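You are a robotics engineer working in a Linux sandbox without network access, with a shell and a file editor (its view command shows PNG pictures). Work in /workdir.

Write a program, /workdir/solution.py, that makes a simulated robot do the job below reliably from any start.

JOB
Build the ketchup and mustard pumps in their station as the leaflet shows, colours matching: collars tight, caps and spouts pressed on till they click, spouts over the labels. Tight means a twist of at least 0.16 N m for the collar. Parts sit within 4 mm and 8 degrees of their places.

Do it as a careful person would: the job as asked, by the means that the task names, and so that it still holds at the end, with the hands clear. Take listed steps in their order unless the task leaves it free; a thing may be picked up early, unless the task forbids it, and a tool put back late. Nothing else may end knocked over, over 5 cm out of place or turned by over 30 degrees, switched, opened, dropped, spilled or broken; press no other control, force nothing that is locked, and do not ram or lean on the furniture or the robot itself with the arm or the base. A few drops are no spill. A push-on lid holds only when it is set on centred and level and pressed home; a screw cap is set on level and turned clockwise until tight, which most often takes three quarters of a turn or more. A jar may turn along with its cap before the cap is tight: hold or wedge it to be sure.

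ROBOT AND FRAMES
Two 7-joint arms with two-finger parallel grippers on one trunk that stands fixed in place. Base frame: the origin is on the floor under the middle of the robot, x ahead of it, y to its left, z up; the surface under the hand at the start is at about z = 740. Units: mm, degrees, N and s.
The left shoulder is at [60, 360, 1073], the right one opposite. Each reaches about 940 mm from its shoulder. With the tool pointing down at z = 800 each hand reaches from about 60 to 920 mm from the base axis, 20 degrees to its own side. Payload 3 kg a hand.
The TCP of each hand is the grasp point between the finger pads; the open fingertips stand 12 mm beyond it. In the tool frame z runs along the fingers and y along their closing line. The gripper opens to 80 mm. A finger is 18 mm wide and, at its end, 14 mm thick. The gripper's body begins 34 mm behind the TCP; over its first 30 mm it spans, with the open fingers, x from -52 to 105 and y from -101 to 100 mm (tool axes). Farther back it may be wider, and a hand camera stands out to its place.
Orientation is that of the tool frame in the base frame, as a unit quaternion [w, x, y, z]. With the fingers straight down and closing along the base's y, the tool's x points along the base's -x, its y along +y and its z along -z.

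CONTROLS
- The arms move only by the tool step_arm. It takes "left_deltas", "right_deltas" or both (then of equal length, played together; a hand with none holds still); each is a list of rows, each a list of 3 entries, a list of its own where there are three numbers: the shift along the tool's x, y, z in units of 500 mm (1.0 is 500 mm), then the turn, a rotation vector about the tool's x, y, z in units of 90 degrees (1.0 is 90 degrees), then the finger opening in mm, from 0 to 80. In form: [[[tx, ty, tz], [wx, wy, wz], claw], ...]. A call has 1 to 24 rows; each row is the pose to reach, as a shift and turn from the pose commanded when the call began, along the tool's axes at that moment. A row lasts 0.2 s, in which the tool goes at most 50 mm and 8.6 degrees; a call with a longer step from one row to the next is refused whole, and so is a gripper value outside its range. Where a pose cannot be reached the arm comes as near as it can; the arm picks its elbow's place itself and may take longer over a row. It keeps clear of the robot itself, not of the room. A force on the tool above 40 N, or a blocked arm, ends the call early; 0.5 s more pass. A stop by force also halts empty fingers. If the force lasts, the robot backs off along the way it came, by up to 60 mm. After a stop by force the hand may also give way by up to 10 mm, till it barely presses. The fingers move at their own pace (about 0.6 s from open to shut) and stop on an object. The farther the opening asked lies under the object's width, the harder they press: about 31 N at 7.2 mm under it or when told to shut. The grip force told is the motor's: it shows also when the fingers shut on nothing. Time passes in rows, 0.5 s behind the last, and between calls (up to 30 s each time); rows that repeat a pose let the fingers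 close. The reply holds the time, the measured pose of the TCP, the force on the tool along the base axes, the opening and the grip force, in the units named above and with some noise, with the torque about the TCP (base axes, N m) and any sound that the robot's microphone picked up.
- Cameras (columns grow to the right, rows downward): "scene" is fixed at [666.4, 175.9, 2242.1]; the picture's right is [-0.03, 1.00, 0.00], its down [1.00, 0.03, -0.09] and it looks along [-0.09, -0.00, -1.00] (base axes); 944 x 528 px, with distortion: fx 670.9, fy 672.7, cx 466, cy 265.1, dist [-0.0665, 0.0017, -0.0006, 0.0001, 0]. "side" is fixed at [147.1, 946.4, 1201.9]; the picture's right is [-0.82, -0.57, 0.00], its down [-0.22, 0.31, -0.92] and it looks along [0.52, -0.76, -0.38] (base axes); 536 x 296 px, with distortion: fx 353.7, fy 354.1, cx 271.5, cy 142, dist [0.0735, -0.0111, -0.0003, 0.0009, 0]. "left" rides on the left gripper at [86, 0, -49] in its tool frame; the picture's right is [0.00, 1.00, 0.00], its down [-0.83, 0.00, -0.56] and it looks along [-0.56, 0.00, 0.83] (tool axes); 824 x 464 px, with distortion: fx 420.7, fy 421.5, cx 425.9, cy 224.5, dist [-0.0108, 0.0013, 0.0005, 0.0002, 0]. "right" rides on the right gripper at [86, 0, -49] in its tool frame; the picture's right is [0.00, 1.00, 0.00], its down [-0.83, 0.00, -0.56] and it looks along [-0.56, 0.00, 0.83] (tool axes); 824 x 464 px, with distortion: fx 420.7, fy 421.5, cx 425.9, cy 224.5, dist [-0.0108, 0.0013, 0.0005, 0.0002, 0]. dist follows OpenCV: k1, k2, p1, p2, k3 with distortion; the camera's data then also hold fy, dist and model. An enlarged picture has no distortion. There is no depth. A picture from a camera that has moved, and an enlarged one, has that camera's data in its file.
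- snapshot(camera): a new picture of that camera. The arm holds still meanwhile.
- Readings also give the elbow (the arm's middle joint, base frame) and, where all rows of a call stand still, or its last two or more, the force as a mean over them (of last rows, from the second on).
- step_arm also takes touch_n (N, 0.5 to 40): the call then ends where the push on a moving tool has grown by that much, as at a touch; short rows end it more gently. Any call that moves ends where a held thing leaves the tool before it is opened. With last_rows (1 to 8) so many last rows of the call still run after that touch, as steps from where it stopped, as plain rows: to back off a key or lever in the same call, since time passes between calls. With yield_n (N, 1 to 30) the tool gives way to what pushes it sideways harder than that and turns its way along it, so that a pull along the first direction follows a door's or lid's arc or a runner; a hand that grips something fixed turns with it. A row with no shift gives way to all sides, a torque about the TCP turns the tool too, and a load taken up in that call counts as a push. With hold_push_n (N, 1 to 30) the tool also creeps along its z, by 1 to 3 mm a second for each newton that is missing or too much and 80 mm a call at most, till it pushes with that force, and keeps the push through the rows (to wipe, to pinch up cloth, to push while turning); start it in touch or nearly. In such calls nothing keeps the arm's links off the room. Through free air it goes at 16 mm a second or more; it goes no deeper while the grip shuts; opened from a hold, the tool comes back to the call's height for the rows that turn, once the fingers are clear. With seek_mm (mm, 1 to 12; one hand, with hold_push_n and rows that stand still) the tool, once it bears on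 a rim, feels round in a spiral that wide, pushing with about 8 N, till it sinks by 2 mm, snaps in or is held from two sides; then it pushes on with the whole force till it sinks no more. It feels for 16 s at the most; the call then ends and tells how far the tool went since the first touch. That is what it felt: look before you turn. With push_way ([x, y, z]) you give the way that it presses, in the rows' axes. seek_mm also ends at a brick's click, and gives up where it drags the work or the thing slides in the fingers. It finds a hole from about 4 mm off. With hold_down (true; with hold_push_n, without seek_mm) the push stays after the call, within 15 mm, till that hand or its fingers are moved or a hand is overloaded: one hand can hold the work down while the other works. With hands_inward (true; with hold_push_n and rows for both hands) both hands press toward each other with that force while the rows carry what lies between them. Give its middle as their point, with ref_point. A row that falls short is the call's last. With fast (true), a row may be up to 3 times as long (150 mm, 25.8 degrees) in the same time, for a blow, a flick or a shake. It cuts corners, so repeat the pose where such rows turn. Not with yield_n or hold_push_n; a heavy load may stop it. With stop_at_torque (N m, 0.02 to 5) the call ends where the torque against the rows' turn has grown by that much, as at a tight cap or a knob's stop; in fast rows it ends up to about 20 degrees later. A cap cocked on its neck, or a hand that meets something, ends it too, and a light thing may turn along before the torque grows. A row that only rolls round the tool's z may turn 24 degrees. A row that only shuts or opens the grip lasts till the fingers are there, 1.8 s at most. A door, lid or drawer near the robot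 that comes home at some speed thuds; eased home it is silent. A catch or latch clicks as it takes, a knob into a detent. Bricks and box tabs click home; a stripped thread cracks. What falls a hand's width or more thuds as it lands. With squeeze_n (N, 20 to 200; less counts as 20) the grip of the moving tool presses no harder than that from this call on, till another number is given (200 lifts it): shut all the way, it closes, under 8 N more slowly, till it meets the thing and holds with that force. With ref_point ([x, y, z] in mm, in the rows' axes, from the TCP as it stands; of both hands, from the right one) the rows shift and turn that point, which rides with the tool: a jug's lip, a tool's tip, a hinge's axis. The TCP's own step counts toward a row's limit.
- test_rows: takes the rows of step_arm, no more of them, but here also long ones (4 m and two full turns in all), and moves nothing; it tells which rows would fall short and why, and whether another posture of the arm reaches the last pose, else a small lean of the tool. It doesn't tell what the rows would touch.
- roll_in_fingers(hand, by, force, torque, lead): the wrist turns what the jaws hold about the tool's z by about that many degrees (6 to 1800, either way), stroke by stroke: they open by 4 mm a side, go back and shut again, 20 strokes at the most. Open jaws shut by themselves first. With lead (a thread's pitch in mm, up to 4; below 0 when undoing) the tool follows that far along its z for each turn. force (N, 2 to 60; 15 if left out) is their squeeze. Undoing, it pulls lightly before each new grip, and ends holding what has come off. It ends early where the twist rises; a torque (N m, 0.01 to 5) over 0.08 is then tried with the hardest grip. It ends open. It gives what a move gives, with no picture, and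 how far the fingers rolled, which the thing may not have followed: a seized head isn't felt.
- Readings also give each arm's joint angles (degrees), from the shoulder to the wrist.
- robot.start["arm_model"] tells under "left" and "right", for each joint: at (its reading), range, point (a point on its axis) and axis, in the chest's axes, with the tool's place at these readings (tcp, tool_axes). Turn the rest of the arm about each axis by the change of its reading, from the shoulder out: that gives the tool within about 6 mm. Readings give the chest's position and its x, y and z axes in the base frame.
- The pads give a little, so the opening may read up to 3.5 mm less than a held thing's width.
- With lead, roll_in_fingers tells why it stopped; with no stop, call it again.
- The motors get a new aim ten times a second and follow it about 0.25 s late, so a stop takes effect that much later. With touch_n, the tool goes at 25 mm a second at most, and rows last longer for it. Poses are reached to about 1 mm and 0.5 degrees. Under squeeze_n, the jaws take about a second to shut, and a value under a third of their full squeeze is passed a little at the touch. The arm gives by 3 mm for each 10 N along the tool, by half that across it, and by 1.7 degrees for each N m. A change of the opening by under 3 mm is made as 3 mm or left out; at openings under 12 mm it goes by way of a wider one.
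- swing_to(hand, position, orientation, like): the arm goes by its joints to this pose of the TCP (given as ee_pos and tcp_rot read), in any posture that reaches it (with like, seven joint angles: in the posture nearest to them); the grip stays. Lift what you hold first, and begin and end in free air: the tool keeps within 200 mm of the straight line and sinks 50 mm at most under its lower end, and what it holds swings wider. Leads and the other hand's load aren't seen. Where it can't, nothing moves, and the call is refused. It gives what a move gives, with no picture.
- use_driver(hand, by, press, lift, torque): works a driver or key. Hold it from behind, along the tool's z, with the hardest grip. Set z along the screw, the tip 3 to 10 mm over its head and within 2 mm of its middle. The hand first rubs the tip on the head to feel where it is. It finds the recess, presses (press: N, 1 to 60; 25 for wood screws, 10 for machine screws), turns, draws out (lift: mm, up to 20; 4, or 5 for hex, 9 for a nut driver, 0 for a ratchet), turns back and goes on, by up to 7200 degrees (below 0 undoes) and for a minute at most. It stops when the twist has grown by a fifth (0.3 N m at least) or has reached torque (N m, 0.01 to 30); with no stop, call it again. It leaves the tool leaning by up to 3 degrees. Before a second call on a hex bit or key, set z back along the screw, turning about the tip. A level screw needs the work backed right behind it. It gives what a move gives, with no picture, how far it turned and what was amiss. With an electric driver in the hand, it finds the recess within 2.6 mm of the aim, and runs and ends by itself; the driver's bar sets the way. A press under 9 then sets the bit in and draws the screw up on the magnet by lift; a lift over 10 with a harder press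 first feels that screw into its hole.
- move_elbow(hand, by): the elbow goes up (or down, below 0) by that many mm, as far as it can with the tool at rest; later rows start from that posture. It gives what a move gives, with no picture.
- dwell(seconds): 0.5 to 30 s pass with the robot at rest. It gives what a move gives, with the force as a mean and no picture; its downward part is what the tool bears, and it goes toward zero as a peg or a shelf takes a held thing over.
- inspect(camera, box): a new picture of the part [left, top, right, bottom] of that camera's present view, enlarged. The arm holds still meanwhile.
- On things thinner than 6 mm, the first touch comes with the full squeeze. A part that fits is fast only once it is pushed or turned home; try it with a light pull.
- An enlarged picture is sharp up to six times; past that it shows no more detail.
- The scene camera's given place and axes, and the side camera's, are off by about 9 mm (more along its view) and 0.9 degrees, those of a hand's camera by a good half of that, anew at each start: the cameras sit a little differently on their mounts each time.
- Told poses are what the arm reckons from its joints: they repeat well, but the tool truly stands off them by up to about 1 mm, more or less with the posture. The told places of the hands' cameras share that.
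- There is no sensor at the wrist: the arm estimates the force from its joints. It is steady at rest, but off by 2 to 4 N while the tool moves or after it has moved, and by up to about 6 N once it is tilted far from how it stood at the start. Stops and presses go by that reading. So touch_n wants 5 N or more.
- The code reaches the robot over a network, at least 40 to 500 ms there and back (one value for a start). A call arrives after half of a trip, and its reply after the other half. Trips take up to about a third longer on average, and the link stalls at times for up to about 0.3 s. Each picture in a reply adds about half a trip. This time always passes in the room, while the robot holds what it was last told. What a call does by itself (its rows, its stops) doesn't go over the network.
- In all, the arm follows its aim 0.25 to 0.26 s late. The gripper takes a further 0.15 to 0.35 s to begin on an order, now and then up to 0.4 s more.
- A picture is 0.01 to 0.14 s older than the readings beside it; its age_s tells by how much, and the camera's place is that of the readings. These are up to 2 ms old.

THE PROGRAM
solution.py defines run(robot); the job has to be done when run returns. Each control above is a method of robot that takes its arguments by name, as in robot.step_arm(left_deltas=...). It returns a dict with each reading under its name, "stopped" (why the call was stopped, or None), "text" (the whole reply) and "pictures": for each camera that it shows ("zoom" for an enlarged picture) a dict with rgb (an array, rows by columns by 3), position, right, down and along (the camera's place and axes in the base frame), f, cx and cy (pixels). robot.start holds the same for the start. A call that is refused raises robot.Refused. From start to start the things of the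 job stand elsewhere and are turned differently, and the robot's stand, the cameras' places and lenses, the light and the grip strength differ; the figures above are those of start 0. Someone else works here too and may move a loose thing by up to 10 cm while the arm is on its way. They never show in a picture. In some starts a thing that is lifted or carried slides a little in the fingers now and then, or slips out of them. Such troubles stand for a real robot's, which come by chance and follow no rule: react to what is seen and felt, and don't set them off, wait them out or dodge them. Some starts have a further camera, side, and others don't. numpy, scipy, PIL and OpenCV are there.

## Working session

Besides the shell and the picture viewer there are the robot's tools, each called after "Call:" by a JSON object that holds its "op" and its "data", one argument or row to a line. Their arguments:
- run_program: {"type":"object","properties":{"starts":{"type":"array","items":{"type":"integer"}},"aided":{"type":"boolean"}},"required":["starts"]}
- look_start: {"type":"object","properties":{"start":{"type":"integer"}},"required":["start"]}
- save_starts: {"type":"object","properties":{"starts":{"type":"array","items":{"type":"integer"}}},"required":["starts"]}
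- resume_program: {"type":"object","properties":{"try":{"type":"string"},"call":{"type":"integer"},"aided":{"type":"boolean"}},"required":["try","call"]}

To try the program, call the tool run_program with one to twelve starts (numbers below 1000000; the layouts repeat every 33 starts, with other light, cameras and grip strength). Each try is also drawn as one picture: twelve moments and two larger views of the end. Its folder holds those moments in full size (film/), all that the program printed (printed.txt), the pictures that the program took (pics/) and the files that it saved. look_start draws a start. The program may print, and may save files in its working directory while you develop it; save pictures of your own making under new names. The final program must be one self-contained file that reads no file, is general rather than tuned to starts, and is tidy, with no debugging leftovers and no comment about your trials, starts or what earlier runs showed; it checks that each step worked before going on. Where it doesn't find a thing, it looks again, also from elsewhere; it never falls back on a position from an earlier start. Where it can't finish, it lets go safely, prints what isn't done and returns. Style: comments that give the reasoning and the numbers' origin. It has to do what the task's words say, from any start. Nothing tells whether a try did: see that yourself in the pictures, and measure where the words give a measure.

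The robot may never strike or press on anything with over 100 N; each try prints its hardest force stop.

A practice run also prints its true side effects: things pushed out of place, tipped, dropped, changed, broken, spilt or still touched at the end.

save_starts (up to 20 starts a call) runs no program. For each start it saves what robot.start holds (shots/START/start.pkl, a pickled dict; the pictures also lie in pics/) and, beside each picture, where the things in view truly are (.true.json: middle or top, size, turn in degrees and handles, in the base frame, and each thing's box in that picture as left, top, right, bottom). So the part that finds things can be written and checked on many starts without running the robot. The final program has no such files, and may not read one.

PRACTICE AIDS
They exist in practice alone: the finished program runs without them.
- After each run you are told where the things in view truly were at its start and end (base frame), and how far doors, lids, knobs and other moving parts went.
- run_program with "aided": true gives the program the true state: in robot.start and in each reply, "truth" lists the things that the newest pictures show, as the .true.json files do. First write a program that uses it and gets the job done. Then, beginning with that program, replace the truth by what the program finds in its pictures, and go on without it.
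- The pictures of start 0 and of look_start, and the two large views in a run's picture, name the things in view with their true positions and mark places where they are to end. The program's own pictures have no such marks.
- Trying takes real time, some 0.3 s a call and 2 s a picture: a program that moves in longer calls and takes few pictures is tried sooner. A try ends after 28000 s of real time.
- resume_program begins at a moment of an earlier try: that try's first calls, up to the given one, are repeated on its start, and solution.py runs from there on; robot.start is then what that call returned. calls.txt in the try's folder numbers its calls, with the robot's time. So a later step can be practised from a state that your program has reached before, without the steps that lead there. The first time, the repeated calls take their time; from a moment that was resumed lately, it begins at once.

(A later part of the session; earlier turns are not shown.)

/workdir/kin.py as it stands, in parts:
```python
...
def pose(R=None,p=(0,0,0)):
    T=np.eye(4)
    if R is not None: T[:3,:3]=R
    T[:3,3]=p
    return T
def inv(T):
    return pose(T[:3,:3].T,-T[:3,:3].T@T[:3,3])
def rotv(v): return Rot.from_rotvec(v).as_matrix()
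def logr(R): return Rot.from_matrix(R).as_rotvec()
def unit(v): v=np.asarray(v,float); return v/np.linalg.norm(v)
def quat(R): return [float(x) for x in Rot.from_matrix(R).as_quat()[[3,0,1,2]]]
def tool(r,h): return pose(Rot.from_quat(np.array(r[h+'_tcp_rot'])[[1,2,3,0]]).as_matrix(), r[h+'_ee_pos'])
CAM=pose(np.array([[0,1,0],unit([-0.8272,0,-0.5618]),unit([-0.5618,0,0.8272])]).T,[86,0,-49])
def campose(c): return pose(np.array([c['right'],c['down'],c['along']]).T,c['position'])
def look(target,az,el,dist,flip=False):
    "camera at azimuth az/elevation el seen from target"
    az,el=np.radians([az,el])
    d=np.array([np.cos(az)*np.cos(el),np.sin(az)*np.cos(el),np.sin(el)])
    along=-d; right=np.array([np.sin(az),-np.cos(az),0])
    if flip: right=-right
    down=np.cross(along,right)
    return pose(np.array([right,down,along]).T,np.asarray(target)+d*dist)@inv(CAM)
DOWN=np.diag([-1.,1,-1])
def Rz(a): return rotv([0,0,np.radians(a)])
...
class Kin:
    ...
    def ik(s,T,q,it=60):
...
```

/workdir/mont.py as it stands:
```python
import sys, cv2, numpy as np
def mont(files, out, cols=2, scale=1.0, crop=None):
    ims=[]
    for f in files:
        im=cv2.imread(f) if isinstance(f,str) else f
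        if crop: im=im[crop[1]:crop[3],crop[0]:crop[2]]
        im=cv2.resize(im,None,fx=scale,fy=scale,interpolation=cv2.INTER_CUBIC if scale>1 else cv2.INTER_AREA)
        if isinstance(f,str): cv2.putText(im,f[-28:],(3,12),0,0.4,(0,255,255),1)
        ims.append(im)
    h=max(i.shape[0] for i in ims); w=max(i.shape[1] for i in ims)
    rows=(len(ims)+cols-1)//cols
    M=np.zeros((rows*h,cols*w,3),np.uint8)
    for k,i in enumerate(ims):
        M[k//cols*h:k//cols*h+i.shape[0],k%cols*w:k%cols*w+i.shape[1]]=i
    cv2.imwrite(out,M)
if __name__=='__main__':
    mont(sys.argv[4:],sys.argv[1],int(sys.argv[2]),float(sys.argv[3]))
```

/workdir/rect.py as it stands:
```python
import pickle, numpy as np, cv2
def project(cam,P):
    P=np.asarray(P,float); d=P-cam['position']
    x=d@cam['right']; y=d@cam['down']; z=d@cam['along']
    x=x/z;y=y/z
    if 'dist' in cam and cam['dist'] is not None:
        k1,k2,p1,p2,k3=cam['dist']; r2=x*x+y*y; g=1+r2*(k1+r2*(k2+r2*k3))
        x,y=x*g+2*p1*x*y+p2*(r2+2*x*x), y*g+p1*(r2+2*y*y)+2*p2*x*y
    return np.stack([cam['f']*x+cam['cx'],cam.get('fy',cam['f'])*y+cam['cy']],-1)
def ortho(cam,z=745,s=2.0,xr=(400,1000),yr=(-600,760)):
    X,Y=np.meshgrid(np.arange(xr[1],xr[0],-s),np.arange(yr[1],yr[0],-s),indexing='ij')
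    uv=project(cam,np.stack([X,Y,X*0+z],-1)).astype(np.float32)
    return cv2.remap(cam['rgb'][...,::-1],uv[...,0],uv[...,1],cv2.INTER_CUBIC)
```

View /workdir/tmp/m1.png

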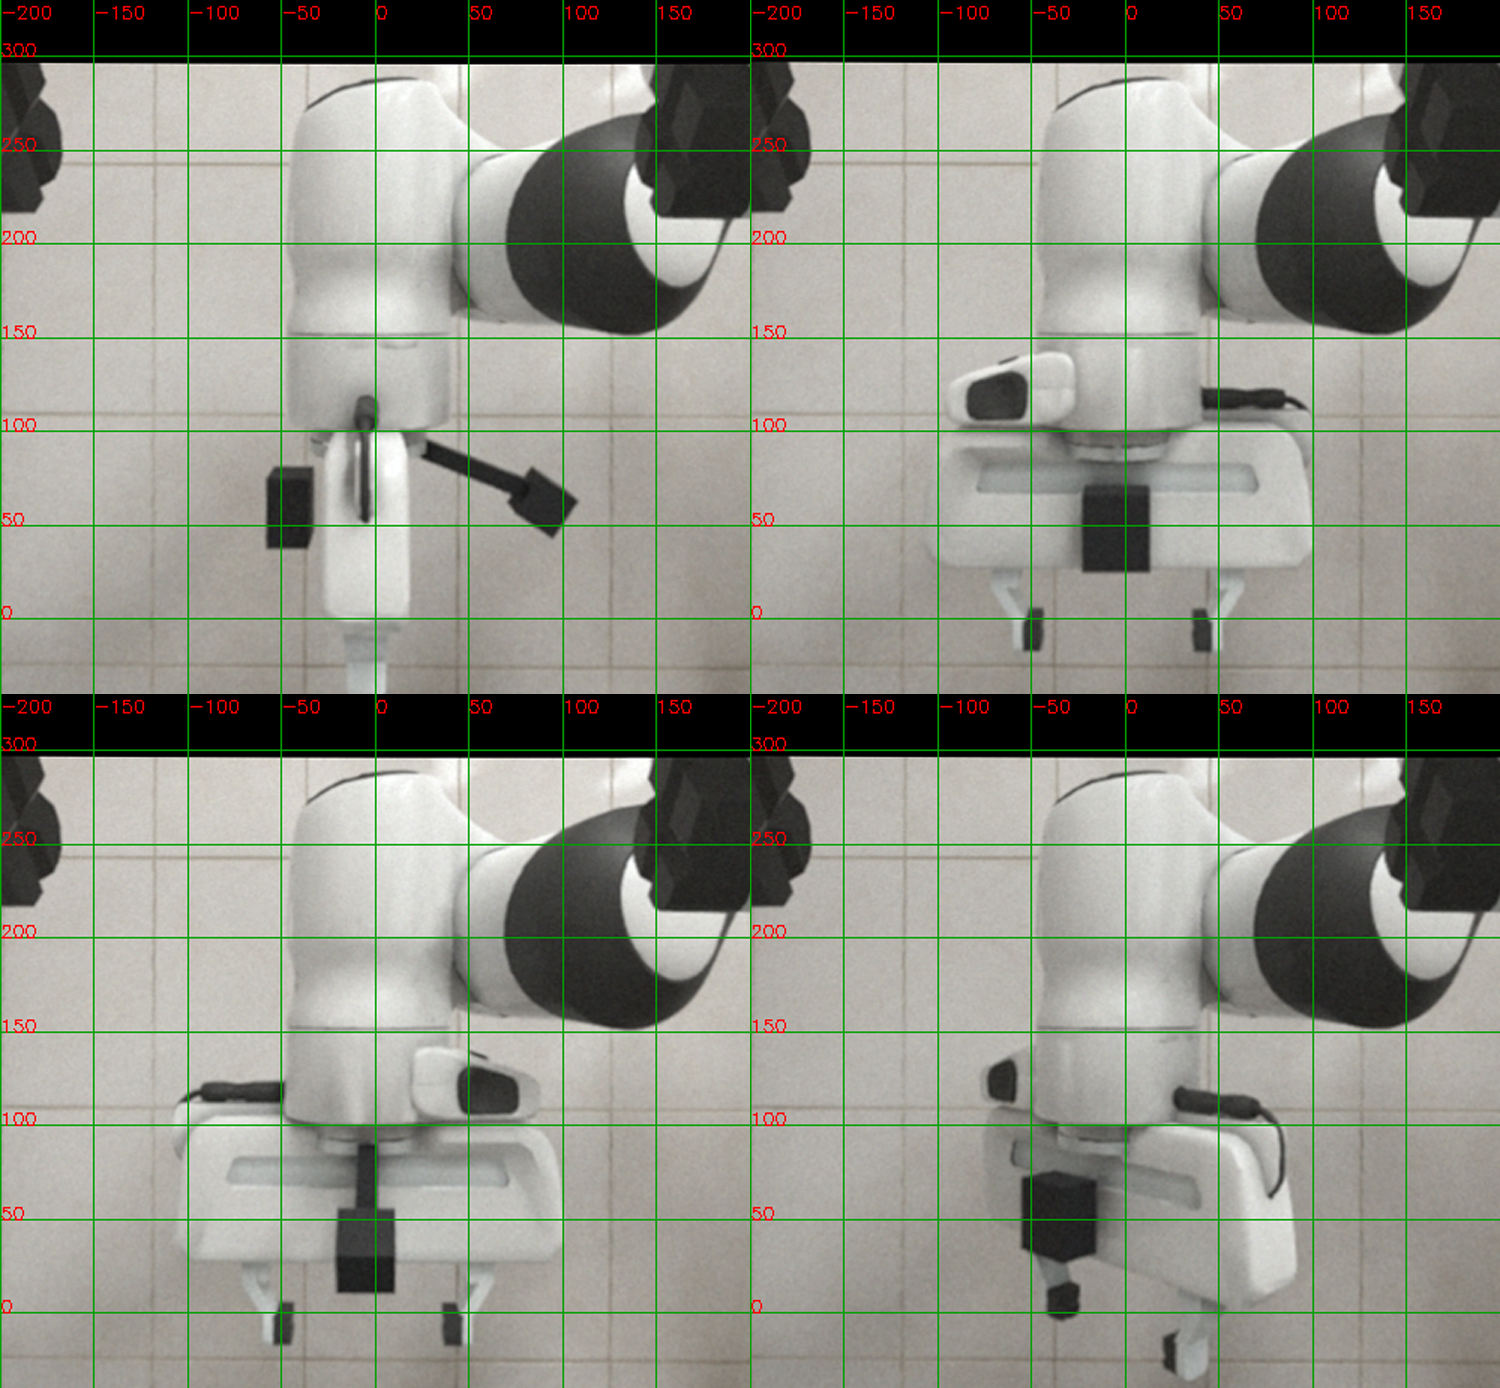

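View /workdir/tmp/m2.png

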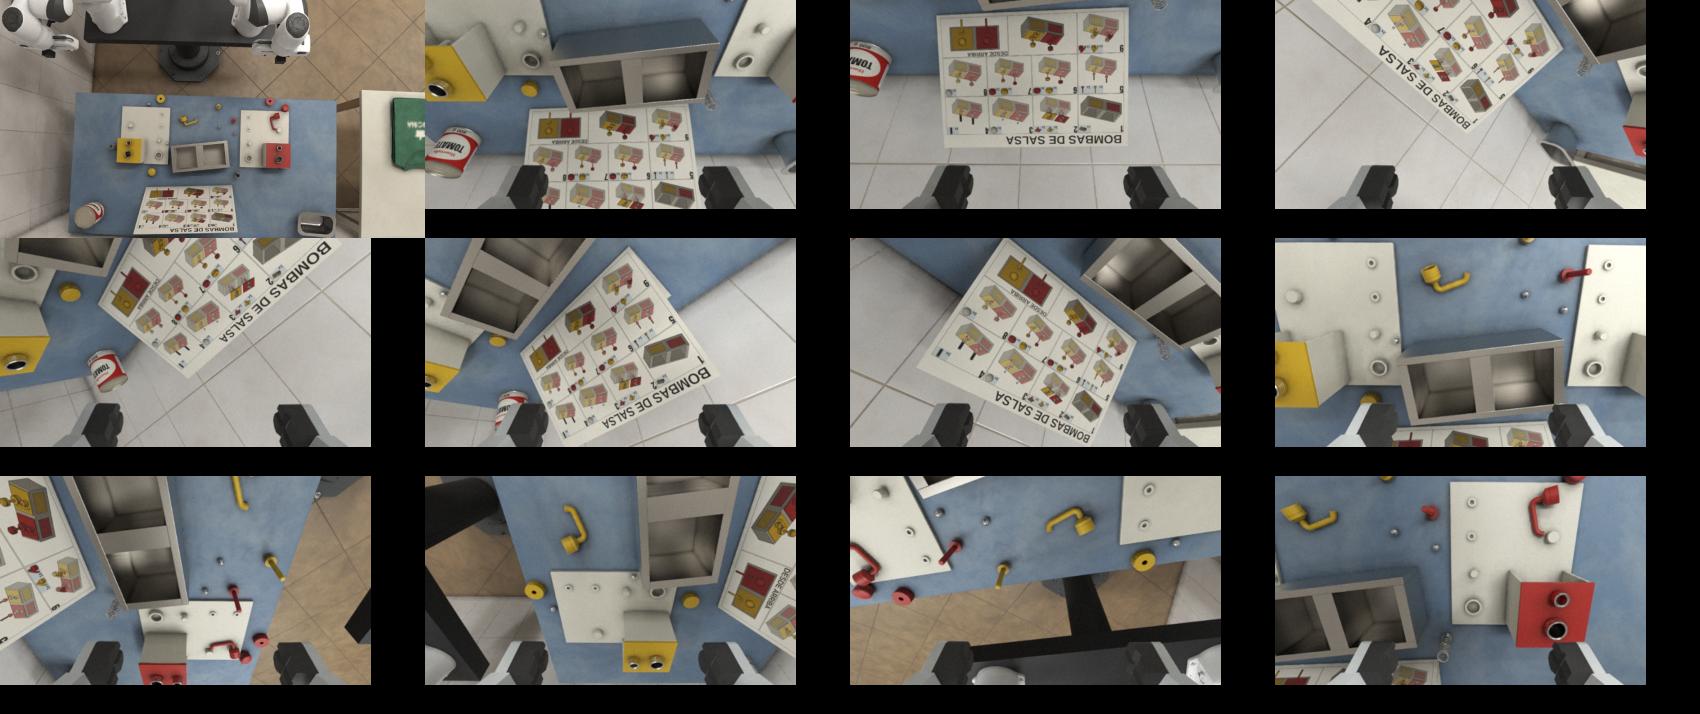

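```bash
cd /workdir
cat > calib_t.py <<'E'
import pickle,cv2,sys,time
from kin import *
from scipy.optimize import least_squares
np.set_printoptions(precision=2,suppress=True,linewidth=150)
def feats(c):
    g=cv2.cvtColor(c['rgb'],cv2.COLOR_RGB2GRAY)
    mask=np.full(g.shape,255,np.uint8); mask[320:,:300]=0; mask[320:,540:]=0
    kp,de=cv2.SIFT_create(2500,contrastThreshold=0.02,enable_precise_upscale=True).detectAndCompute(g,mask)
    K=np.array([[c['f'],0,c['cx']],[0,c['fy'],c['cy']],[0,0,1]])
    n=cv2.undistortPoints(np.array([k.pt for k in kp])[:,None],K,np.array(c['dist']))[:,0]
    return np.c_[n,np.ones(len(n))],de
def X(x): return pose(rotv(x[3:6]/300),x[:3])
def pairs(cs):
    F=[feats(c) for c in cs]; out=[]
    for i in range(len(cs)):
        for j in range(i):
            m=[a for a,b in cv2.BFMatcher().knnMatch(F[i][1],F[j][1],k=2) if a.distance<0.75*b.distance]
            if len(m)>10: out.append((i,j,F[i][0][[a.queryIdx for a in m]],F[j][0][[a.trainIdx for a in m]]))
    return out
def epi(Ts,prs):
    r=[]
    for i,j,a,b in prs:
        A=a@Ts[i][:3,:3].T; B=b@Ts[j][:3,:3].T; t=unit(Ts[i][:3,3]-Ts[j][:3,3])
        r.append(420*np.einsum('ij,ij->i',np.cross(A,B),np.tile(t,(len(A),1)))/np.sqrt((np.cross(A,t)**2).sum(1)+(np.cross(B,t)**2).sum(1)))
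    return r
def calib(cs,prs,free=True):
    T=[campose(c) for c in cs]; n=len(cs)
    x=np.zeros(6)
    for s in (8,3,1):
        x=least_squares(lambda x:np.r_[np.concatenate(epi([t@X(x) for t in T],prs)),x*0.05],x,loss='cauchy',f_scale=s).x
    r=epi([t@X(x) for t in T],prs)
    p2=[(i,j,a[abs(e)<2],b[abs(e)<2]) for (i,j,a,b),e in zip(prs,r) if (abs(e)<2).sum()>8]
    print(' rigid',x,'n',sum(len(p[2]) for p in p2),'med',np.median(np.abs(np.concatenate(epi([t@X(x) for t in T],p2)))).round(2))
    def f(z):
        e=np.concatenate(epi([t@X(z[:6])@X(z[6+6*k:12+6*k]) for k,t in enumerate(T)],p2))/0.4
        return np.r_[np.sign(e)*np.sqrt(np.log1p(e*e)),z[6:]/0.3,z[:6]/10]
    s=least_squares(f,np.r_[x,np.zeros(6*n)]); z=s.x
    print(' free ',z[:6],'sd',np.sqrt(np.diag(np.linalg.inv(s.jac.T@s.jac)))[:6],'per-view rms',np.sqrt((z[6:].reshape(-1,6)**2).mean(0)))
    return z[:6]
if __name__=='__main__':
  res={}
  for s in (0,3,7):
    L=pickle.load(open(f'runs/005_start{s}/log.pkl','rb'))
    for h in('left','right'):
        cs=[r['pictures'][h] for t,hh,r,st in L if t=='cal' and hh==h]
        M=np.mean([inv(tool(st,h))@campose(r['pictures'][h]) for t,hh,r,st in L if t=='cal' and hh==h],0)
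        print(s,h,np.round(M[:3,3],2),np.round(M[:3,2],4).tolist())
        prs=pairs(cs)
        res[s,h]=calib(cs,prs)
        calib(cs[:6],[p for p in prs if p[0]<6])
  pickle.dump(res,open('tmp/cal.pkl','wb'))
E
time python3 calib_t.py
```

```text
0 left [ 85.98   0.01 -48.15] [-0.5629, 0.0012, 0.8265]
 rigid [-3.51 -0.    0.87 -0.97  0.99 -1.53] n 5052 med 0.21
 free  [-3.83  0.24  0.95 -0.56  1.   -1.51] sd [0.17 0.38 0.32 0.16 0.19 0.21] per-view rms [0.16 0.24 0.16 0.07 0.13 0.17]
 rigid [-3.31  0.24  0.86 -0.83  0.87 -1.58] n 4323 med 0.19
 free  [-3.4   0.62  0.83 -0.46  0.72 -1.69] sd [0.32 0.51 0.59 0.25 0.26 0.38] per-view rms [0.12 0.2  0.2  0.13 0.09 0.19]
0 right [ 85.88   0.36 -48.64] [-0.5626, 0.0008, 0.8267]
 rigid [-2.58  5.34 -6.89 -0.86  1.21  1.12] n 2204 med 0.21
 free  [-2.89  4.44 -6.38 -1.    1.48  0.81] sd [0.21 0.46 0.37 0.19 0.22 0.25] per-view rms [0.06 0.11 0.09 0.12 0.09 0.1 ]
 rigid [-2.89  5.39 -6.78 -0.85  1.41  1.24] n 1920 med 0.2
 free  [-2.81  4.78 -6.42 -0.71  1.48  0.69] sd [0.32 0.53 0.5  0.3  0.25 0.36] per-view rms [0.06 0.1  0.09 0.13 0.07 0.11]
3 left [ 85.67  -0.28 -47.84] [-0.5621, 0.0005, 0.8271]
 rigid [-5.12  0.08  6.09 -1.22 -0.63 -0.41] n 4207 med 0.17
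 free  [-5.64  0.2   6.   -1.19 -0.12 -0.82] sd [0.2  0.4  0.36 0.17 0.2  0.23] per-view rms [0.09 0.12 0.08 0.09 0.07 0.07]
 rigid [-5.19 -0.17  6.31 -1.48 -0.59 -0.31] n 3855 med 0.16
 free  [-5.72  0.19  6.37 -1.24 -0.13 -0.47] sd [0.37 0.54 0.65 0.26 0.28 0.43] per-view rms [0.04 0.1  0.08 0.1  0.1  0.07]
3 right [ 85.82   0.14 -48.56] [-0.562, 0.0007, 0.8272]
 rigid [ 3.    3.28  9.4   1.16 -0.97  1.32] n 1810 med 0.22
 free  [ 2.51  2.77  9.9   0.99 -0.65  1.03] sd [0.24 0.5  0.4  0.21 0.23 0.27] per-view rms [0.1  0.12 0.06 0.09 0.13 0.08]
 rigid [ 2.56  2.89  9.67  0.88 -0.69  1.54] n 1618 med 0.19
 free  [ 2.21  3.46  9.04  0.95 -0.29  1.3 ] sd [0.37 0.61 0.79 0.33 0.28 0.36] per-view rms [0.09 0.06 0.04 0.13 0.1  0.07]
7 left [ 85.75  -0.1  -47.92] [-0.5624, -0.0015, 0.8268]
 rigid [-2.64  1.17 -7.31  1.3   0.37 -2.45] n 3624 med 0.22
 free  [-2.55  0.18 -7.65  0.66  0.47 -2.63] sd [0.17 0.35 0.32 0.16 0.19 0.21] per-view rms [0.17 0.12 0.16 0.19 0.16 0.22]
 rigid [-1.6   1.38 -7.02  1.57 -0.34 -2.7 ] n 2986 med 0.22
 free  [-1.92  0.35 -6.86  0.99  0.12 -3.51] sd [0.34 0.52 0.68 0.28 0.26 0.37] per-view rms [0.14 0.1  0.25 0.15 0.19 0.29]
7 right [ 85.87   0.25 -48.62] [-0.5621, -0.001, 0.8271]
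 rigid [ 1.11 -2.13 -6.34  0.75  2.46  1.94] n 2210 med 0.19
 free  [ 1.15 -2.64 -6.55  0.78  2.48  1.97] sd [0.17 0.38 0.29 0.18 0.2  0.23] per-view rms [0.11 0.19 0.14 0.11 0.14 0.14]
 rigid [ 0.92 -1.8  -6.28  0.79  2.6   2.01] n 1749 med 0.17
 free  [ 1.03 -2.54 -6.8   0.65  2.56  2.31] sd [0.31 0.5  0.39 0.33 0.24 0.34] per-view rms [0.12 0.16 0.16 0.12 0.12 0.13]
real	0m36.131s
user	1m1.601s
sys	0m0.707s
```

```bash
cd /workdir; cat > meas.py <<'E'
import pickle,cv2,numpy as np
from kin import *
from rect import project
from mont import mont
def X(x): return pose(rotv(x[3:6]/300),x[:3])
def fix(c,x):
    T=campose(c)@X(x); d=dict(c); d['position']=T[:3,3]; d['right'],d['down'],d['along']=T[:3,:3].T; return d
def plane(c,O,u,v,ur,vr,s,step=10):
    U,V=np.meshgrid(np.arange(ur[0],ur[1],s),np.arange(vr[1],vr[0],-s))
    P=np.array(O)+U[...,None]*np.array(u)+V[...,None]*np.array(v)
    uv=project(c,P).astype(np.float32)
    im=cv2.remap(np.ascontiguousarray(c['rgb'][...,::-1]),uv[...,0],uv[...,1],cv2.INTER_CUBIC); o=im.copy()
    for x in range(-1000,1000,step):
        if ur[0]<=x<=ur[1]: px=int(round((x-ur[0])/s)); cv2.line(o,(px,0),(px,9999),(0,255,0),1); cv2.putText(im,str(x),(px+1,12),0,.4,(255,0,255))
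        if vr[0]<=x<=vr[1]: py=int(round((vr[1]-x)/s)); cv2.line(o,(0,py),(9999,py),(0,255,0),1); cv2.putText(im,str(x),(0,py-1),0,.4,(255,0,255))
    return cv2.addWeighted(im,.7,o,.3,0)
E
python3 - <<'E'
from meas import *
cal=pickle.load(open('tmp/cal.pkl','rb'))[0,'left']
L=pickle.load(open('runs/004_start0/log.pkl','rb'))
C=[fix(list(r['pictures'].values())[0],cal) for t,h,r in L]
ims=[plane(C[17],[720,495,859],[0,-1,0],[1,0,0],(-40,40),(-50,40),0.16),
 plane(C[1],[732,495,839],[0,-1,0],[0,0,1],(-40,40),(-60,35),0.16),
 plane(C[13],[558,292,740],[0,-1,0],[0,0,1],(-40,40),(-10,85),0.16),
 plane(C[17],[650,430,748],[0,-1,0],[1,0,0],(-130,130),(-160,160),0.5,20),
 plane(C[15],[820,312,740],[0,-1,0],[0,0,1],(-40,40),(-10,85),0.16),
 ]
L2=pickle.load(open('runs/005_start0/log.pkl','rb'))
c=fix(L2[7][2]['pictures']['left'],cal); a=np.radians(97)
ims.append(plane(c,[737,134,835],[np.cos(a+np.pi/2),np.sin(a+np.pi/2),0],[np.cos(a),np.sin(a),0],(-80,80),(-150,150),0.45,10))
mont(ims,'tmp/m1.png',3,1)
E
```

```text
(no output)
```

View /workdir/tmp/m1.png

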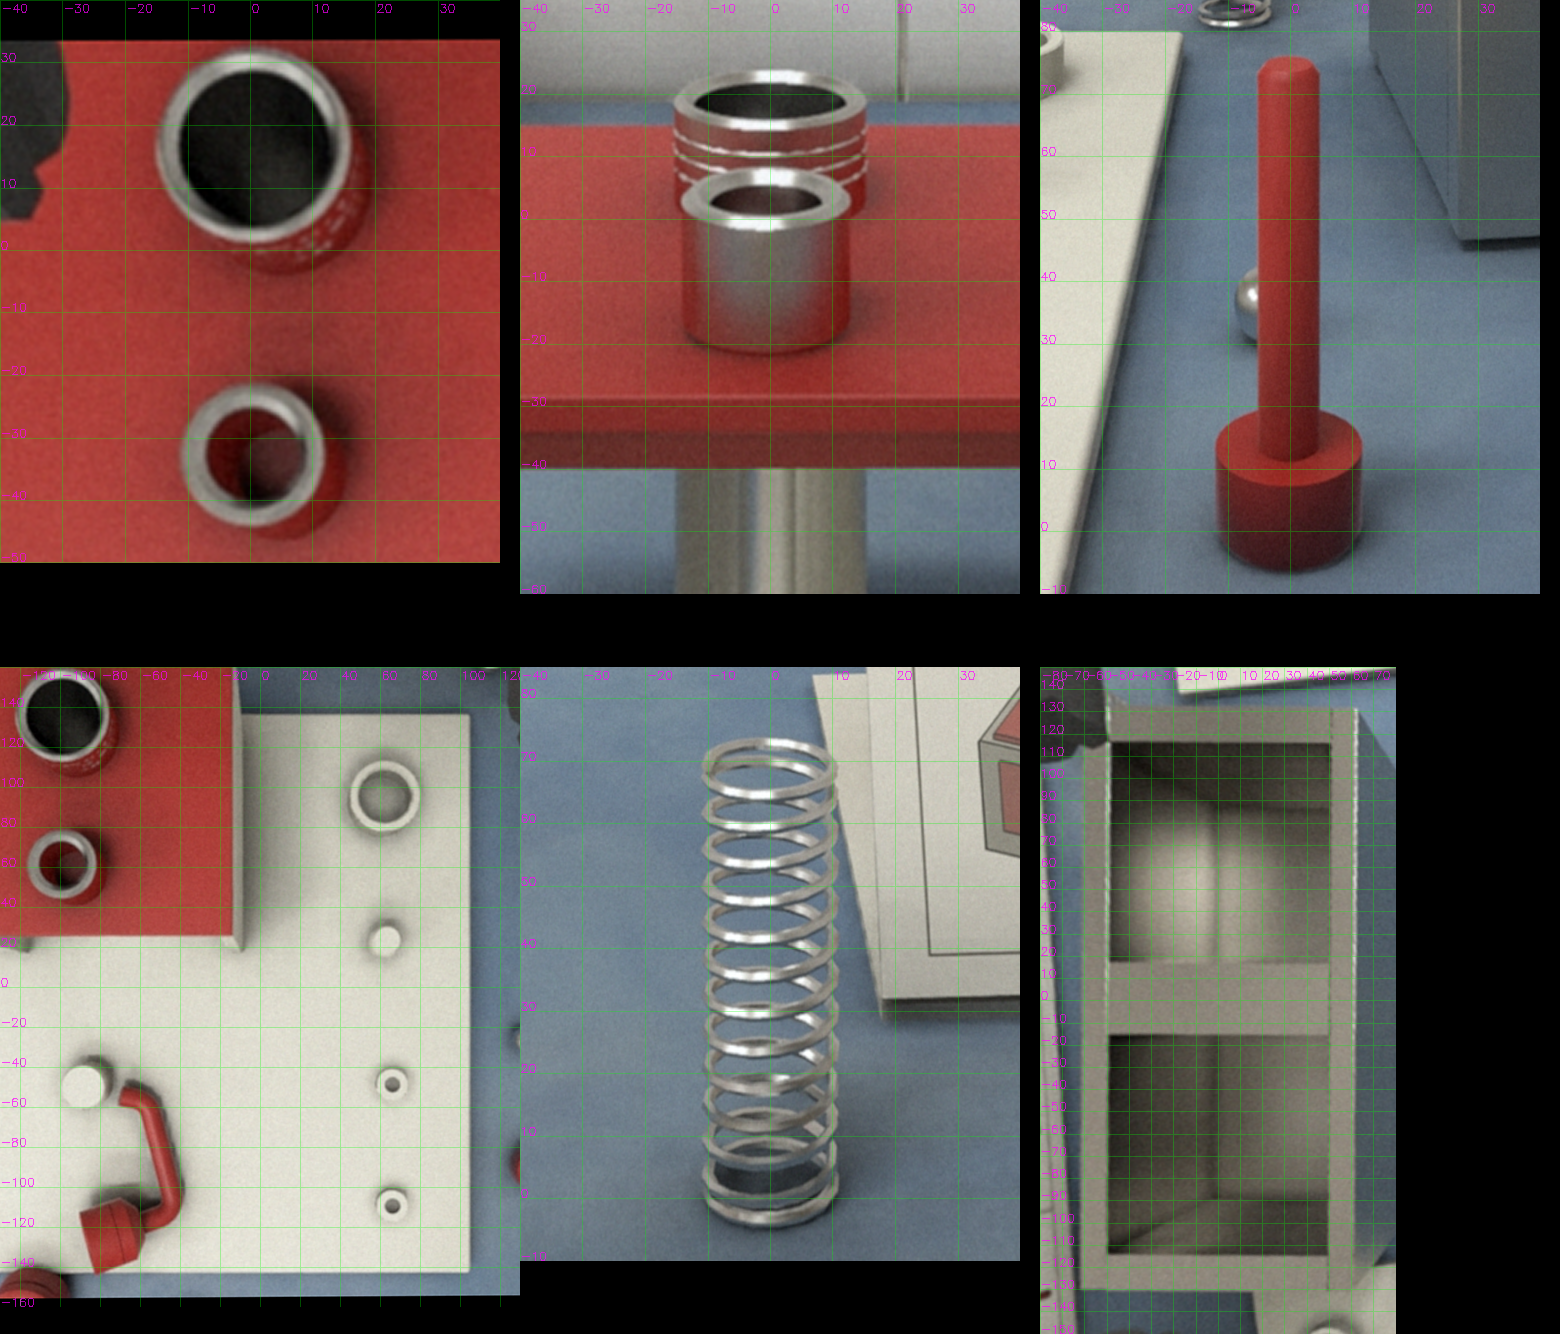

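```bash
cd /workdir; cat > exp.py <<'E'
import sys,time,json
from kin import *
from rect import project
np.set_printoptions(precision=1,suppress=True,linewidth=170)
class Ex:
    def __init__(s,robot):
        s.r=robot; s.st=robot.start; s.log=[]; s.f=open('log.txt','w',buffering=1)
        d=pickle.load(open('/workdir/shots/0/start.pkl','rb')); s.K={h:Kin(d,h) for h in('left','right')}
        s.gap={h:(80 if s.st[h+'_finger_force']<3 else 0) for h in('left','right')}
    def p(s,*a): print(*a,file=s.f)
    def T(s,h): return tool(s.st,h)
    def rep(s,h,tag,r):
        s.st=r; known=('left_','right_','chest','time:')
        extra=[l for l in r['text'].split('\n') if not l.startswith(known) and l.strip()]
        s.p(tag,r['time'],np.array(r[h+'_ee_pos']),'F',r[h+'_force'],'M',r[h+'_ft_torque'],'gap',r[h+'_finger_gap'],r[h+'_finger_force'],'stop',r['stopped'],extra,list(r.get('pictures',{})))
    def go(s,h,T):
        q=np.radians(s.st[h+'_joint angles']); K=s.K[h]
        for seed in (q,K.q0,K.q0+[0,0,0,0,0,0,1.5],K.q0-[0,0,0,0,0,0,2]):
            qq,e=K.ik(T,seed)
            if e<2: break
        else: s.p('no ik',T[:3,3]); return
        s.st=s.r.swing_to(hand=h,position=[float(x) for x in T[:3,3]],orientation=quat(T[:3,:3]),like=[float(x) for x in np.degrees(qq)])
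    def line(s,h,T,gap=None,step=25,tag=None,hold=0,**kw):
        if gap is not None: s.gap[h]=gap
        D=inv(s.T(h))@T; w=logr(D[:3,:3]); n=int(min(24-hold,max(1,np.ceil(np.linalg.norm(D[:3,3])/step),np.ceil(np.degrees(np.linalg.norm(w))/7))))
        rows=[[(D[:3,3]*k/n/500).tolist(),(w*k/n/(np.pi/2)).tolist(),s.gap[h]] for k in range(1,n+1)]
        rows+=rows[-1:]*hold
        r=s.r.step_arm(**{h+'_deltas':rows},**kw); s.st=r
        if tag or r['stopped']: s.rep(h,tag,r)
        return r
    def up(s,h,dz,**kw): return s.line(h,pose(None,[0,0,dz])@s.T(h),**kw)
    def grip(s,h,gap,tag='grip',n=1,**kw):
        s.gap[h]=gap; r=s.r.step_arm(**{h+'_deltas':[[[0,0,0],[0,0,0],gap]]*n},**kw); s.rep(h,tag,r); return r
    def snap(s,h,tag,box=None):
        r=s.r.snapshot(camera=h) if box is None else s.r.inspect(camera=h,box=box)
        s.log.append((tag,h,r,{k:v for k,v in s.st.items() if k!='pictures'})); pickle.dump(s.log,open('log.pkl','wb'))
E
cat > solution.py <<'E'
import sys; sys.path.insert(0,'/workdir')
from exp import *
def run(robot):
    e=Ex(robot); L='left'
    S=pose(Rz(-89),[656,104,835]); W=S@pose(None,[-66,0,0]); bar=(W@[0,17,24,1])[:3]; out=(W@[0,-33,24,1])[:3]
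    e.go('right',look(bar+[-15,0,25],-100,15,330))
    def watch(tag): e.snap('right',tag,[230,115,620,335])
    def own(tag): e.snap(L,tag)
    def pick(p,yaw,gap,tag,R=None):
        R=Rz(yaw)@DOWN if R is None else R
        e.go(L,pose(R,[p[0],p[1],1000])); e.line(L,pose(R,np.array(p)+[0,0,30]),gap=gap,step=40); e.line(L,pose(R,p),step=10,tag='at '+tag)
        e.grip(L,0,'shut '+tag); e.line(L,pose(R,[p[0],p[1],1000]),tag='lifted'); own(tag)
    B=pose(Rz(-95),[798,464,859]); pick((B@[0,17,-4,1])[:3],-5,50,'body')
    R=Rz(1)@DOWN
    e.line(L,pose(R,[bar[0],bar[1],1000])); e.line(L,pose(R,bar+[0,0,16]),tag='over'); watch('over')
    e.line(L,pose(R,bar+[0,0,-10]),step=3,touch_n=8,tag='seat'); watch('seat'); e.grip(L,50); e.up(L,100); watch('body'); own('body in')
    pick([527,202,753],0,30,'ball'); e.line(L,pose(R,[bar[0],bar[1],1000])); e.line(L,pose(R,bar+[0,0,14]),tag='over'); e.grip(L,25,n=4); e.up(L,100,tag='up'); watch('ball')
    pick([757,243,803],-90,36,'spring'); e.line(L,pose(R,[bar[0],bar[1],1000])); e.line(L,pose(R,bar+[0,0,70]),tag='over');  watch('spring over')
    e.line(L,pose(R,bar+[0,0,14]),step=4,touch_n=6,tag='in'); e.grip(L,32,n=4); e.up(L,100,tag='up'); watch('spring'); own('spring in')
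    pick([770,162,805],0,30,'plunger'); e.line(L,pose(R,[bar[0],bar[1],1000])); e.line(L,pose(R,bar+[0,0,72]),tag='over');  watch('plunger over')
    e.line(L,pose(R,bar+[0,0,20]),step=3,touch_n=6,tag='in'); watch('plunger pushed'); e.grip(L,20,n=4); e.up(L,100,tag='up'); watch('plunger'); own('plunger in')
    pick([525,251,756],0,60,'collar'); e.line(L,pose(R,[bar[0],bar[1],1000])); e.line(L,pose(R,bar+[0,0,90]),tag='over');  watch('collar over'); own('collar over')
    e.line(L,pose(R,bar+[0,0,0]),step=4,touch_n=6,tag='in'); watch('collar pushed')
E
```

```text
(no output)
```

Call:
{"op": "run_program", "data": {
  "starts": [3]
}}

```text
start 3: the program ran to its end; ended at 124 s after 68 calls; force stops 3, the hardest at 45 N; side effects: sp plunger red is still touched; picture: runs/006_start3/film.png
truly, at the start (base frame, mm): sauce station middle [656.0, 104.0, 787.0], turned -89.0 degrees; pump body middle [798.0, 464.0, 807.0], turned -95.0 degrees; valve ball middle [855.0, 209.0, 747.0], turned -27.0 degrees; valve ball middle [527.0, 202.0, 747.0], turned -9.0 degrees; spring middle [874.0, 17.0, 775.0], turned 112.0 degrees; plunger middle [770.0, 162.0, 777.0], turned -110.0 degrees; pump body middle [784.0, -288.0, 807.0], turned -91.0 degrees; valve ball middle [752.0, -84.0, 747.0], turned -106.0 degrees; valve ball middle [563.0, -56.0, 747.0], turned -9.0 degrees; spring middle [757.0, 243.0, 775.0], turned -45.0 degrees; plunger middle [807.0, 33.0, 777.0], turned -97.0 degrees; collar middle [525.0, 251.0, 749.0], turned -174.0 degrees; plunger cap middle [594.0, 389.0, 759.0], turned -149.0 degrees; spout middle [707.0, 529.0, 754.0], turned -137.0 degrees; collar middle [807.0, -47.0, 749.0], turned 141.0 degrees; plunger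 cap middle [634.0, -106.0, 756.0], turned -16.0 degrees
truly, at the end (base frame, mm): sauce station middle [656.0, 104.0, 787.0], turned -89.0 degrees; pump body middle [656.0, 170.0, 806.0], turned -89.0 degrees; valve ball middle [855.0, 209.0, 747.0], turned -27.0 degrees; valve ball middle [527.0, 204.0, 747.0], turned -12.0 degrees; spring middle [874.0, 17.0, 775.0], turned 112.0 degrees; plunger middle [671.0, 171.0, 869.0], turned -108.0 degrees; pump body middle [784.0, -288.0, 807.0], turned -91.0 degrees; valve ball middle [752.0, -84.0, 747.0], turned -106.0 degrees; valve ball middle [563.0, -56.0, 747.0], turned -9.0 degrees; spring middle [672.0, 171.0, 797.0], turned 46.0 degrees; plunger middle [807.0, 33.0, 777.0], turned -97.0 degrees; collar middle [492.0, 229.0, 761.0], turned 3.0 degrees; plunger cap middle [594.0, 389.0, 759.0], turned -149.0 degrees; spout middle [707.0, 529.0, 754.0], turned -137.0 degrees; collar middle [807.0, -47.0, 749.0], turned 141.0 degrees; plunger cap middle [634.0, -106.0, 756.0], turned -16.0 degrees
```

```bash
cd /workdir; cat > show.py <<'E'
import sys,pickle,cv2,glob
from mont import mont
d=sorted(glob.glob('runs/*'))[-1] if len(sys.argv)<2 or sys.argv[1]=='-' else sys.argv[1]
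print(open(d+'/log.txt').read())
ims=[]
for t,h,r,st in pickle.load(open(d+'/log.pkl','rb')):
    im=list(r['pictures'].values())[0]['rgb'][::-1,::-1,::-1].copy(); cv2.putText(im,t,(5,35),0,1.2,(0,255,0),2); ims.append(im)
mont(ims,'tmp/m1.png',4,float(sys.argv[2]) if len(sys.argv)>2 else 0.5)
E
python3 show.py
```

```text
at body 10.5 [814.3 462.3 854.4] F [1.6, -2.3, 0.3] M [0.08, 0.06, 0.22] gap 50.0 0.1 stop None ["left joints allow a turn about the tool's z of: [210.0, -150.0]"] []
shut body 12.5 [814.4 462.2 854.7] F [2.0, -2.2, 0.6] M [0.01, -0.05, 0.26] gap 31.0 36.0 stop None ["left joints allow a turn about the tool's z of: [210.0, -150.0]"] []
lifted 14.7 [815.1 463.2 999.7] F [-0.8, -1.1, 0.0] M [-0.08, -0.33, 0.22] gap 31.0 36.2 stop None ["left joints allow a turn about the tool's z of: [210.0, -140.0]"] []
over 21.3 [671.9 169.2 875.7] F [0.1, -1.0, -0.7] M [-0.06, -0.14, 0.07] gap 31.0 35.5 stop None ["left joints allow a turn about the tool's z of: [260.0, -130.0]"] []
seat 25.0 [671.8 170.1 853.6] F [0.0, -0.9, 1.0] M [0.0, 0.0, 0.08] gap 31.0 36.2 stop stopped in row 9 (left hand): the force on the tool changed by as much as was asked; the commanded pose now lies on the row's line, as far along as the tool got ["left joints allow a turn about the tool's z of: [260.0, -130.0]", "stopped in row 9 (left hand): the force on the tool changed by as much as was asked; the commanded pose now lies on the row's line, as far along as the tool got"] []
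grip 27.2 [671.  170.5 853.5] F [-0.1, -1.4, 0.9] M [-0.04, 0.13, 0.08] gap 50.0 0.0 stop None ["left joints allow a turn about the tool's z of: [260.0, -130.0]"] []
at ball 36.3 [529.1 197.1 769.2] F [-6.6, -8.6, 37.5] M [0.82, 0.32, 0.24] gap 29.0 0.1 stop None ["left joints allow a turn about the tool's z of: [270.0, -140.0]"] []
shut ball 37.8 [530.1 198.4 766.1] F [-0.6, -0.4, 7.9] M [-0.06, -0.16, 0.12] gap 0.0 24.8 stop stopped in row 1 (left hand): the force on the tool passed its limit at 40 N (the readings are from after the stop); the commanded pose is now the measured one ["left joints allow a turn about the tool's z of: [270.0, -140.0]", 'stops so far: 1, the hardest at 40 N', 'stopped in row 1 (left hand): the force on the tool passed its limit at 40 N (the readings are from after the stop); the commanded pose is now the measured one'] []
lifted 40.9 [524.9 201.8 998.7] F [0.9, -1.0, 1.0] M [-0.05, 0.08, 0.15] gap 0.0 28.0 stop None ["left joints allow a turn about the tool's z of: [220.0, -100.0]", 'stops so far: 1, the hardest at 40 N'] []
over 46.0 [672.2 169.9 872.7] F [-1.2, -1.2, 0.8] M [0.05, -0.21, 0.18] gap 0.0 27.7 stop None ["left joints allow a turn about the tool's z of: [260.0, -130.0]", 'stops so far: 1, the hardest at 40 N'] []
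grip 48.2 [672.1 170.  872.7] F [-1.1, -1.2, 0.6] M [0.05, -0.21, 0.19] gap 25.0 0.0 stop None ["left joints allow a turn about the tool's z of: [260.0, -130.0]", 'stops so far: 1, the hardest at 40 N'] []
up 50.2 [672.  169.9 972.4] F [2.0, 0.0, 0.9] M [-0.17, -0.01, 0.1] gap 25.0 0.1 stop None ["left joints allow a turn about the tool's z of: [260.0, -110.0]", 'stops so far: 1, the hardest at 40 N'] []
at spring 57.9 [758.9 243.5 804.6] F [8.1, -0.8, 4.3] M [-0.12, 0.42, 0.21] gap 35.2 0.0 stop None ["left joints allow a turn about the tool's z of: [150.0, -220.0]", 'stops so far: 1, the hardest at 40 N'] []
shut spring 59.5 [756.8 242.9 802.9] F [2.1, -0.8, -0.1] M [-0.01, 0.11, 0.12] gap 21.8 35.5 stop None ["left joints allow a turn about the tool's z of: [150.0, -220.0]", 'stops so far: 1, the hardest at 40 N'] []
lifted 62.0 [ 757.   243.6 1000.5] F [1.7, -0.5, -1.0] M [-0.11, 0.07, 0.08] gap 21.8 36.0 stop None ["left joints allow a turn about the tool's z of: [140.0, -210.0]", 'stops so far: 1, the hardest at 40 N'] []
over 68.1 [672.5 169.7 929. ] F [-0.4, -1.2, 1.6] M [-0.02, -0.14, 0.12] gap 21.5 35.5 stop None ["left joints allow a turn about the tool's z of: [260.0, -130.0]", 'stops so far: 1, the hardest at 40 N'] []
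in 72.7 [670.7 170.3 872.5] F [-0.5, -0.9, 3.6] M [-0.01, -0.16, 0.28] gap 21.5 36.3 stop None ["left joints allow a turn about the tool's z of: [260.0, -130.0]", 'stops so far: 1, the hardest at 40 N'] []
grip 74.8 [671.4 170.3 873.2] F [-0.1, -0.5, 3.1] M [-0.12, -0.11, 0.31] gap 31.5 0.0 stop None ["left joints allow a turn about the tool's z of: [260.0, -130.0]", 'stops so far: 1, the hardest at 40 N'] []
up 76.8 [670.9 170.3 972.4] F [0.8, -0.7, -1.0] M [-0.32, 0.05, 0.07] gap 31.5 0.1 stop None ["left joints allow a turn about the tool's z of: [260.0, -110.0]", 'stops so far: 1, the hardest at 40 N'] []
at plunger 84.0 [769.8 161.3 807.1] F [-1.0, -1.8, 6.4] M [0.02, 0.25, 0.18] gap 31.5 0.0 stop None ["left joints allow a turn about the tool's z of: [240.0, -120.0]", 'stops so far: 1, the hardest at 40 N'] []
shut plunger 85.6 [769.9 161.3 807. ] F [0.1, -1.2, 7.3] M [0.06, 0.39, 0.14] gap 9.0 36.1 stop None ["left joints allow a turn about the tool's z of: [240.0, -120.0]", 'stops so far: 1, the hardest at 40 N'] []
lifted 88.1 [769.3 162.2 997. ] F [1.8, -0.4, 0.9] M [-0.16, 0.02, 0.26] gap 9.0 35.9 stop None ["left joints allow a turn about the tool's z of: [240.0, -110.0]", 'stops so far: 1, the hardest at 40 N'] []
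over 92.3 [671.2 169.9 931.5] F [0.9, -1.4, 0.6] M [-0.21, 0.03, 0.22] gap 9.0 36.2 stop None ["left joints allow a turn about the tool's z of: [260.0, -110.0]", 'stops so far: 1, the hardest at 40 N'] []
in 96.7 [672.2 169.8 898.5] F [0.9, -1.0, 1.0] M [-0.22, 0.02, 0.12] gap 9.0 35.9 stop stopped in row 14 (left hand): the force on the tool changed by as much as was asked; the commanded pose now lies on the row's line, as far along as the tool got ["left joints allow a turn about the tool's z of: [260.0, -130.0]", 'stops so far: 1, the hardest at 40 N', "stopped in row 14 (left hand): the force on the tool changed by as much as was asked; the commanded pose now lies on the row's line, as far along as the tool got"] []
grip 99.4 [671.3 170.2 898.6] F [1.5, -0.9, 0.7] M [-0.23, 0.04, 0.14] gap 20.0 0.0 stop None ["left joints allow a turn about the tool's z of: [260.0, -130.0]", 'stops so far: 1, the hardest at 40 N'] []
up 101.3 [671.8 171.2 998. ] F [0.7, -0.9, -0.7] M [-0.12, 0.04, 0.17] gap 20.0 0.0 stop None ["left joints allow a turn about the tool's z of: [260.0, -110.0]", 'stops so far: 1, the hardest at 40 N'] []
None 107.3 [525.  251.4 792.2] F [1.5, -0.4, 2.6] M [-0.22, -0.01, 0.1] gap 60.0 0.0 stop stopped in row 6 (left hand): the force on the tool passed its limit at 40 N (the readings are from after the stop); the commanded pose is now the measured one ["left joints allow a turn about the tool's z of: [270.0, -150.0]", 'stops so far: 2, the hardest at 40 N', 'stopped in row 6 (left hand): the force on the tool passed its limit at 40 N (the readings are from after the stop); the commanded pose is now the measured one'] []
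at collar 109.0 [534.  244.6 788. ] F [-0.6, -0.6, 1.3] M [-0.07, -0.19, 0.2] gap 60.0 0.1 stop stopped in row 4 (left hand): the force on the tool passed its limit at 45 N (the readings are from after the stop); the commanded pose is now the measured one ["left joints allow a turn about the tool's z of: [270.0, -150.0]", 'stops so far: 3, the hardest at 45 N', 'stopped in row 4 (left hand): the force on the tool passed its limit at 45 N (the readings are from after the stop); the commanded pose is now the measured one'] []
shut collar 111.0 [534.5 245.  787.6] F [-0.3, 0.0, 1.0] M [-0.21, -0.17, 0.17] gap 0.0 27.6 stop None ["left joints allow a turn about the tool's z of: [270.0, -150.0]", 'stops so far: 3, the hardest at 45 N'] []
lifted 113.8 [525.  251.7 999.4] F [0.8, -2.0, -0.8] M [0.08, -0.09, 0.01] gap 0.0 28.1 stop None ["left joints allow a turn about the tool's z of: [220.0, -100.0]", 'stops so far: 3, the hardest at 45 N'] []
over 118.3 [672.6 170.7 949.6] F [1.6, -1.6, 2.9] M [-0.06, 0.02, 0.17] gap 0.0 27.9 stop None ["left joints allow a turn about the tool's z of: [260.0, -110.0]", 'stops so far: 3, the hardest at 45 N'] []
in 122.8 [673.  170.5 918.8] F [1.1, -1.6, 2.1] M [0.02, -0.01, 0.09] gap 0.0 28.3 stop stopped in row 10 (left hand): the force on the tool changed by as much as was asked; the commanded pose now lies on the row's line, as far along as the tool got ["left joints allow a turn about the tool's z of: [260.0, -130.0]", 'stops so far: 3, the hardest at 45 N', "stopped in row 10 (left hand): the force on the tool changed by as much as was asked; the commanded pose now lies on the row's line, as far along as the tool got"] []
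```

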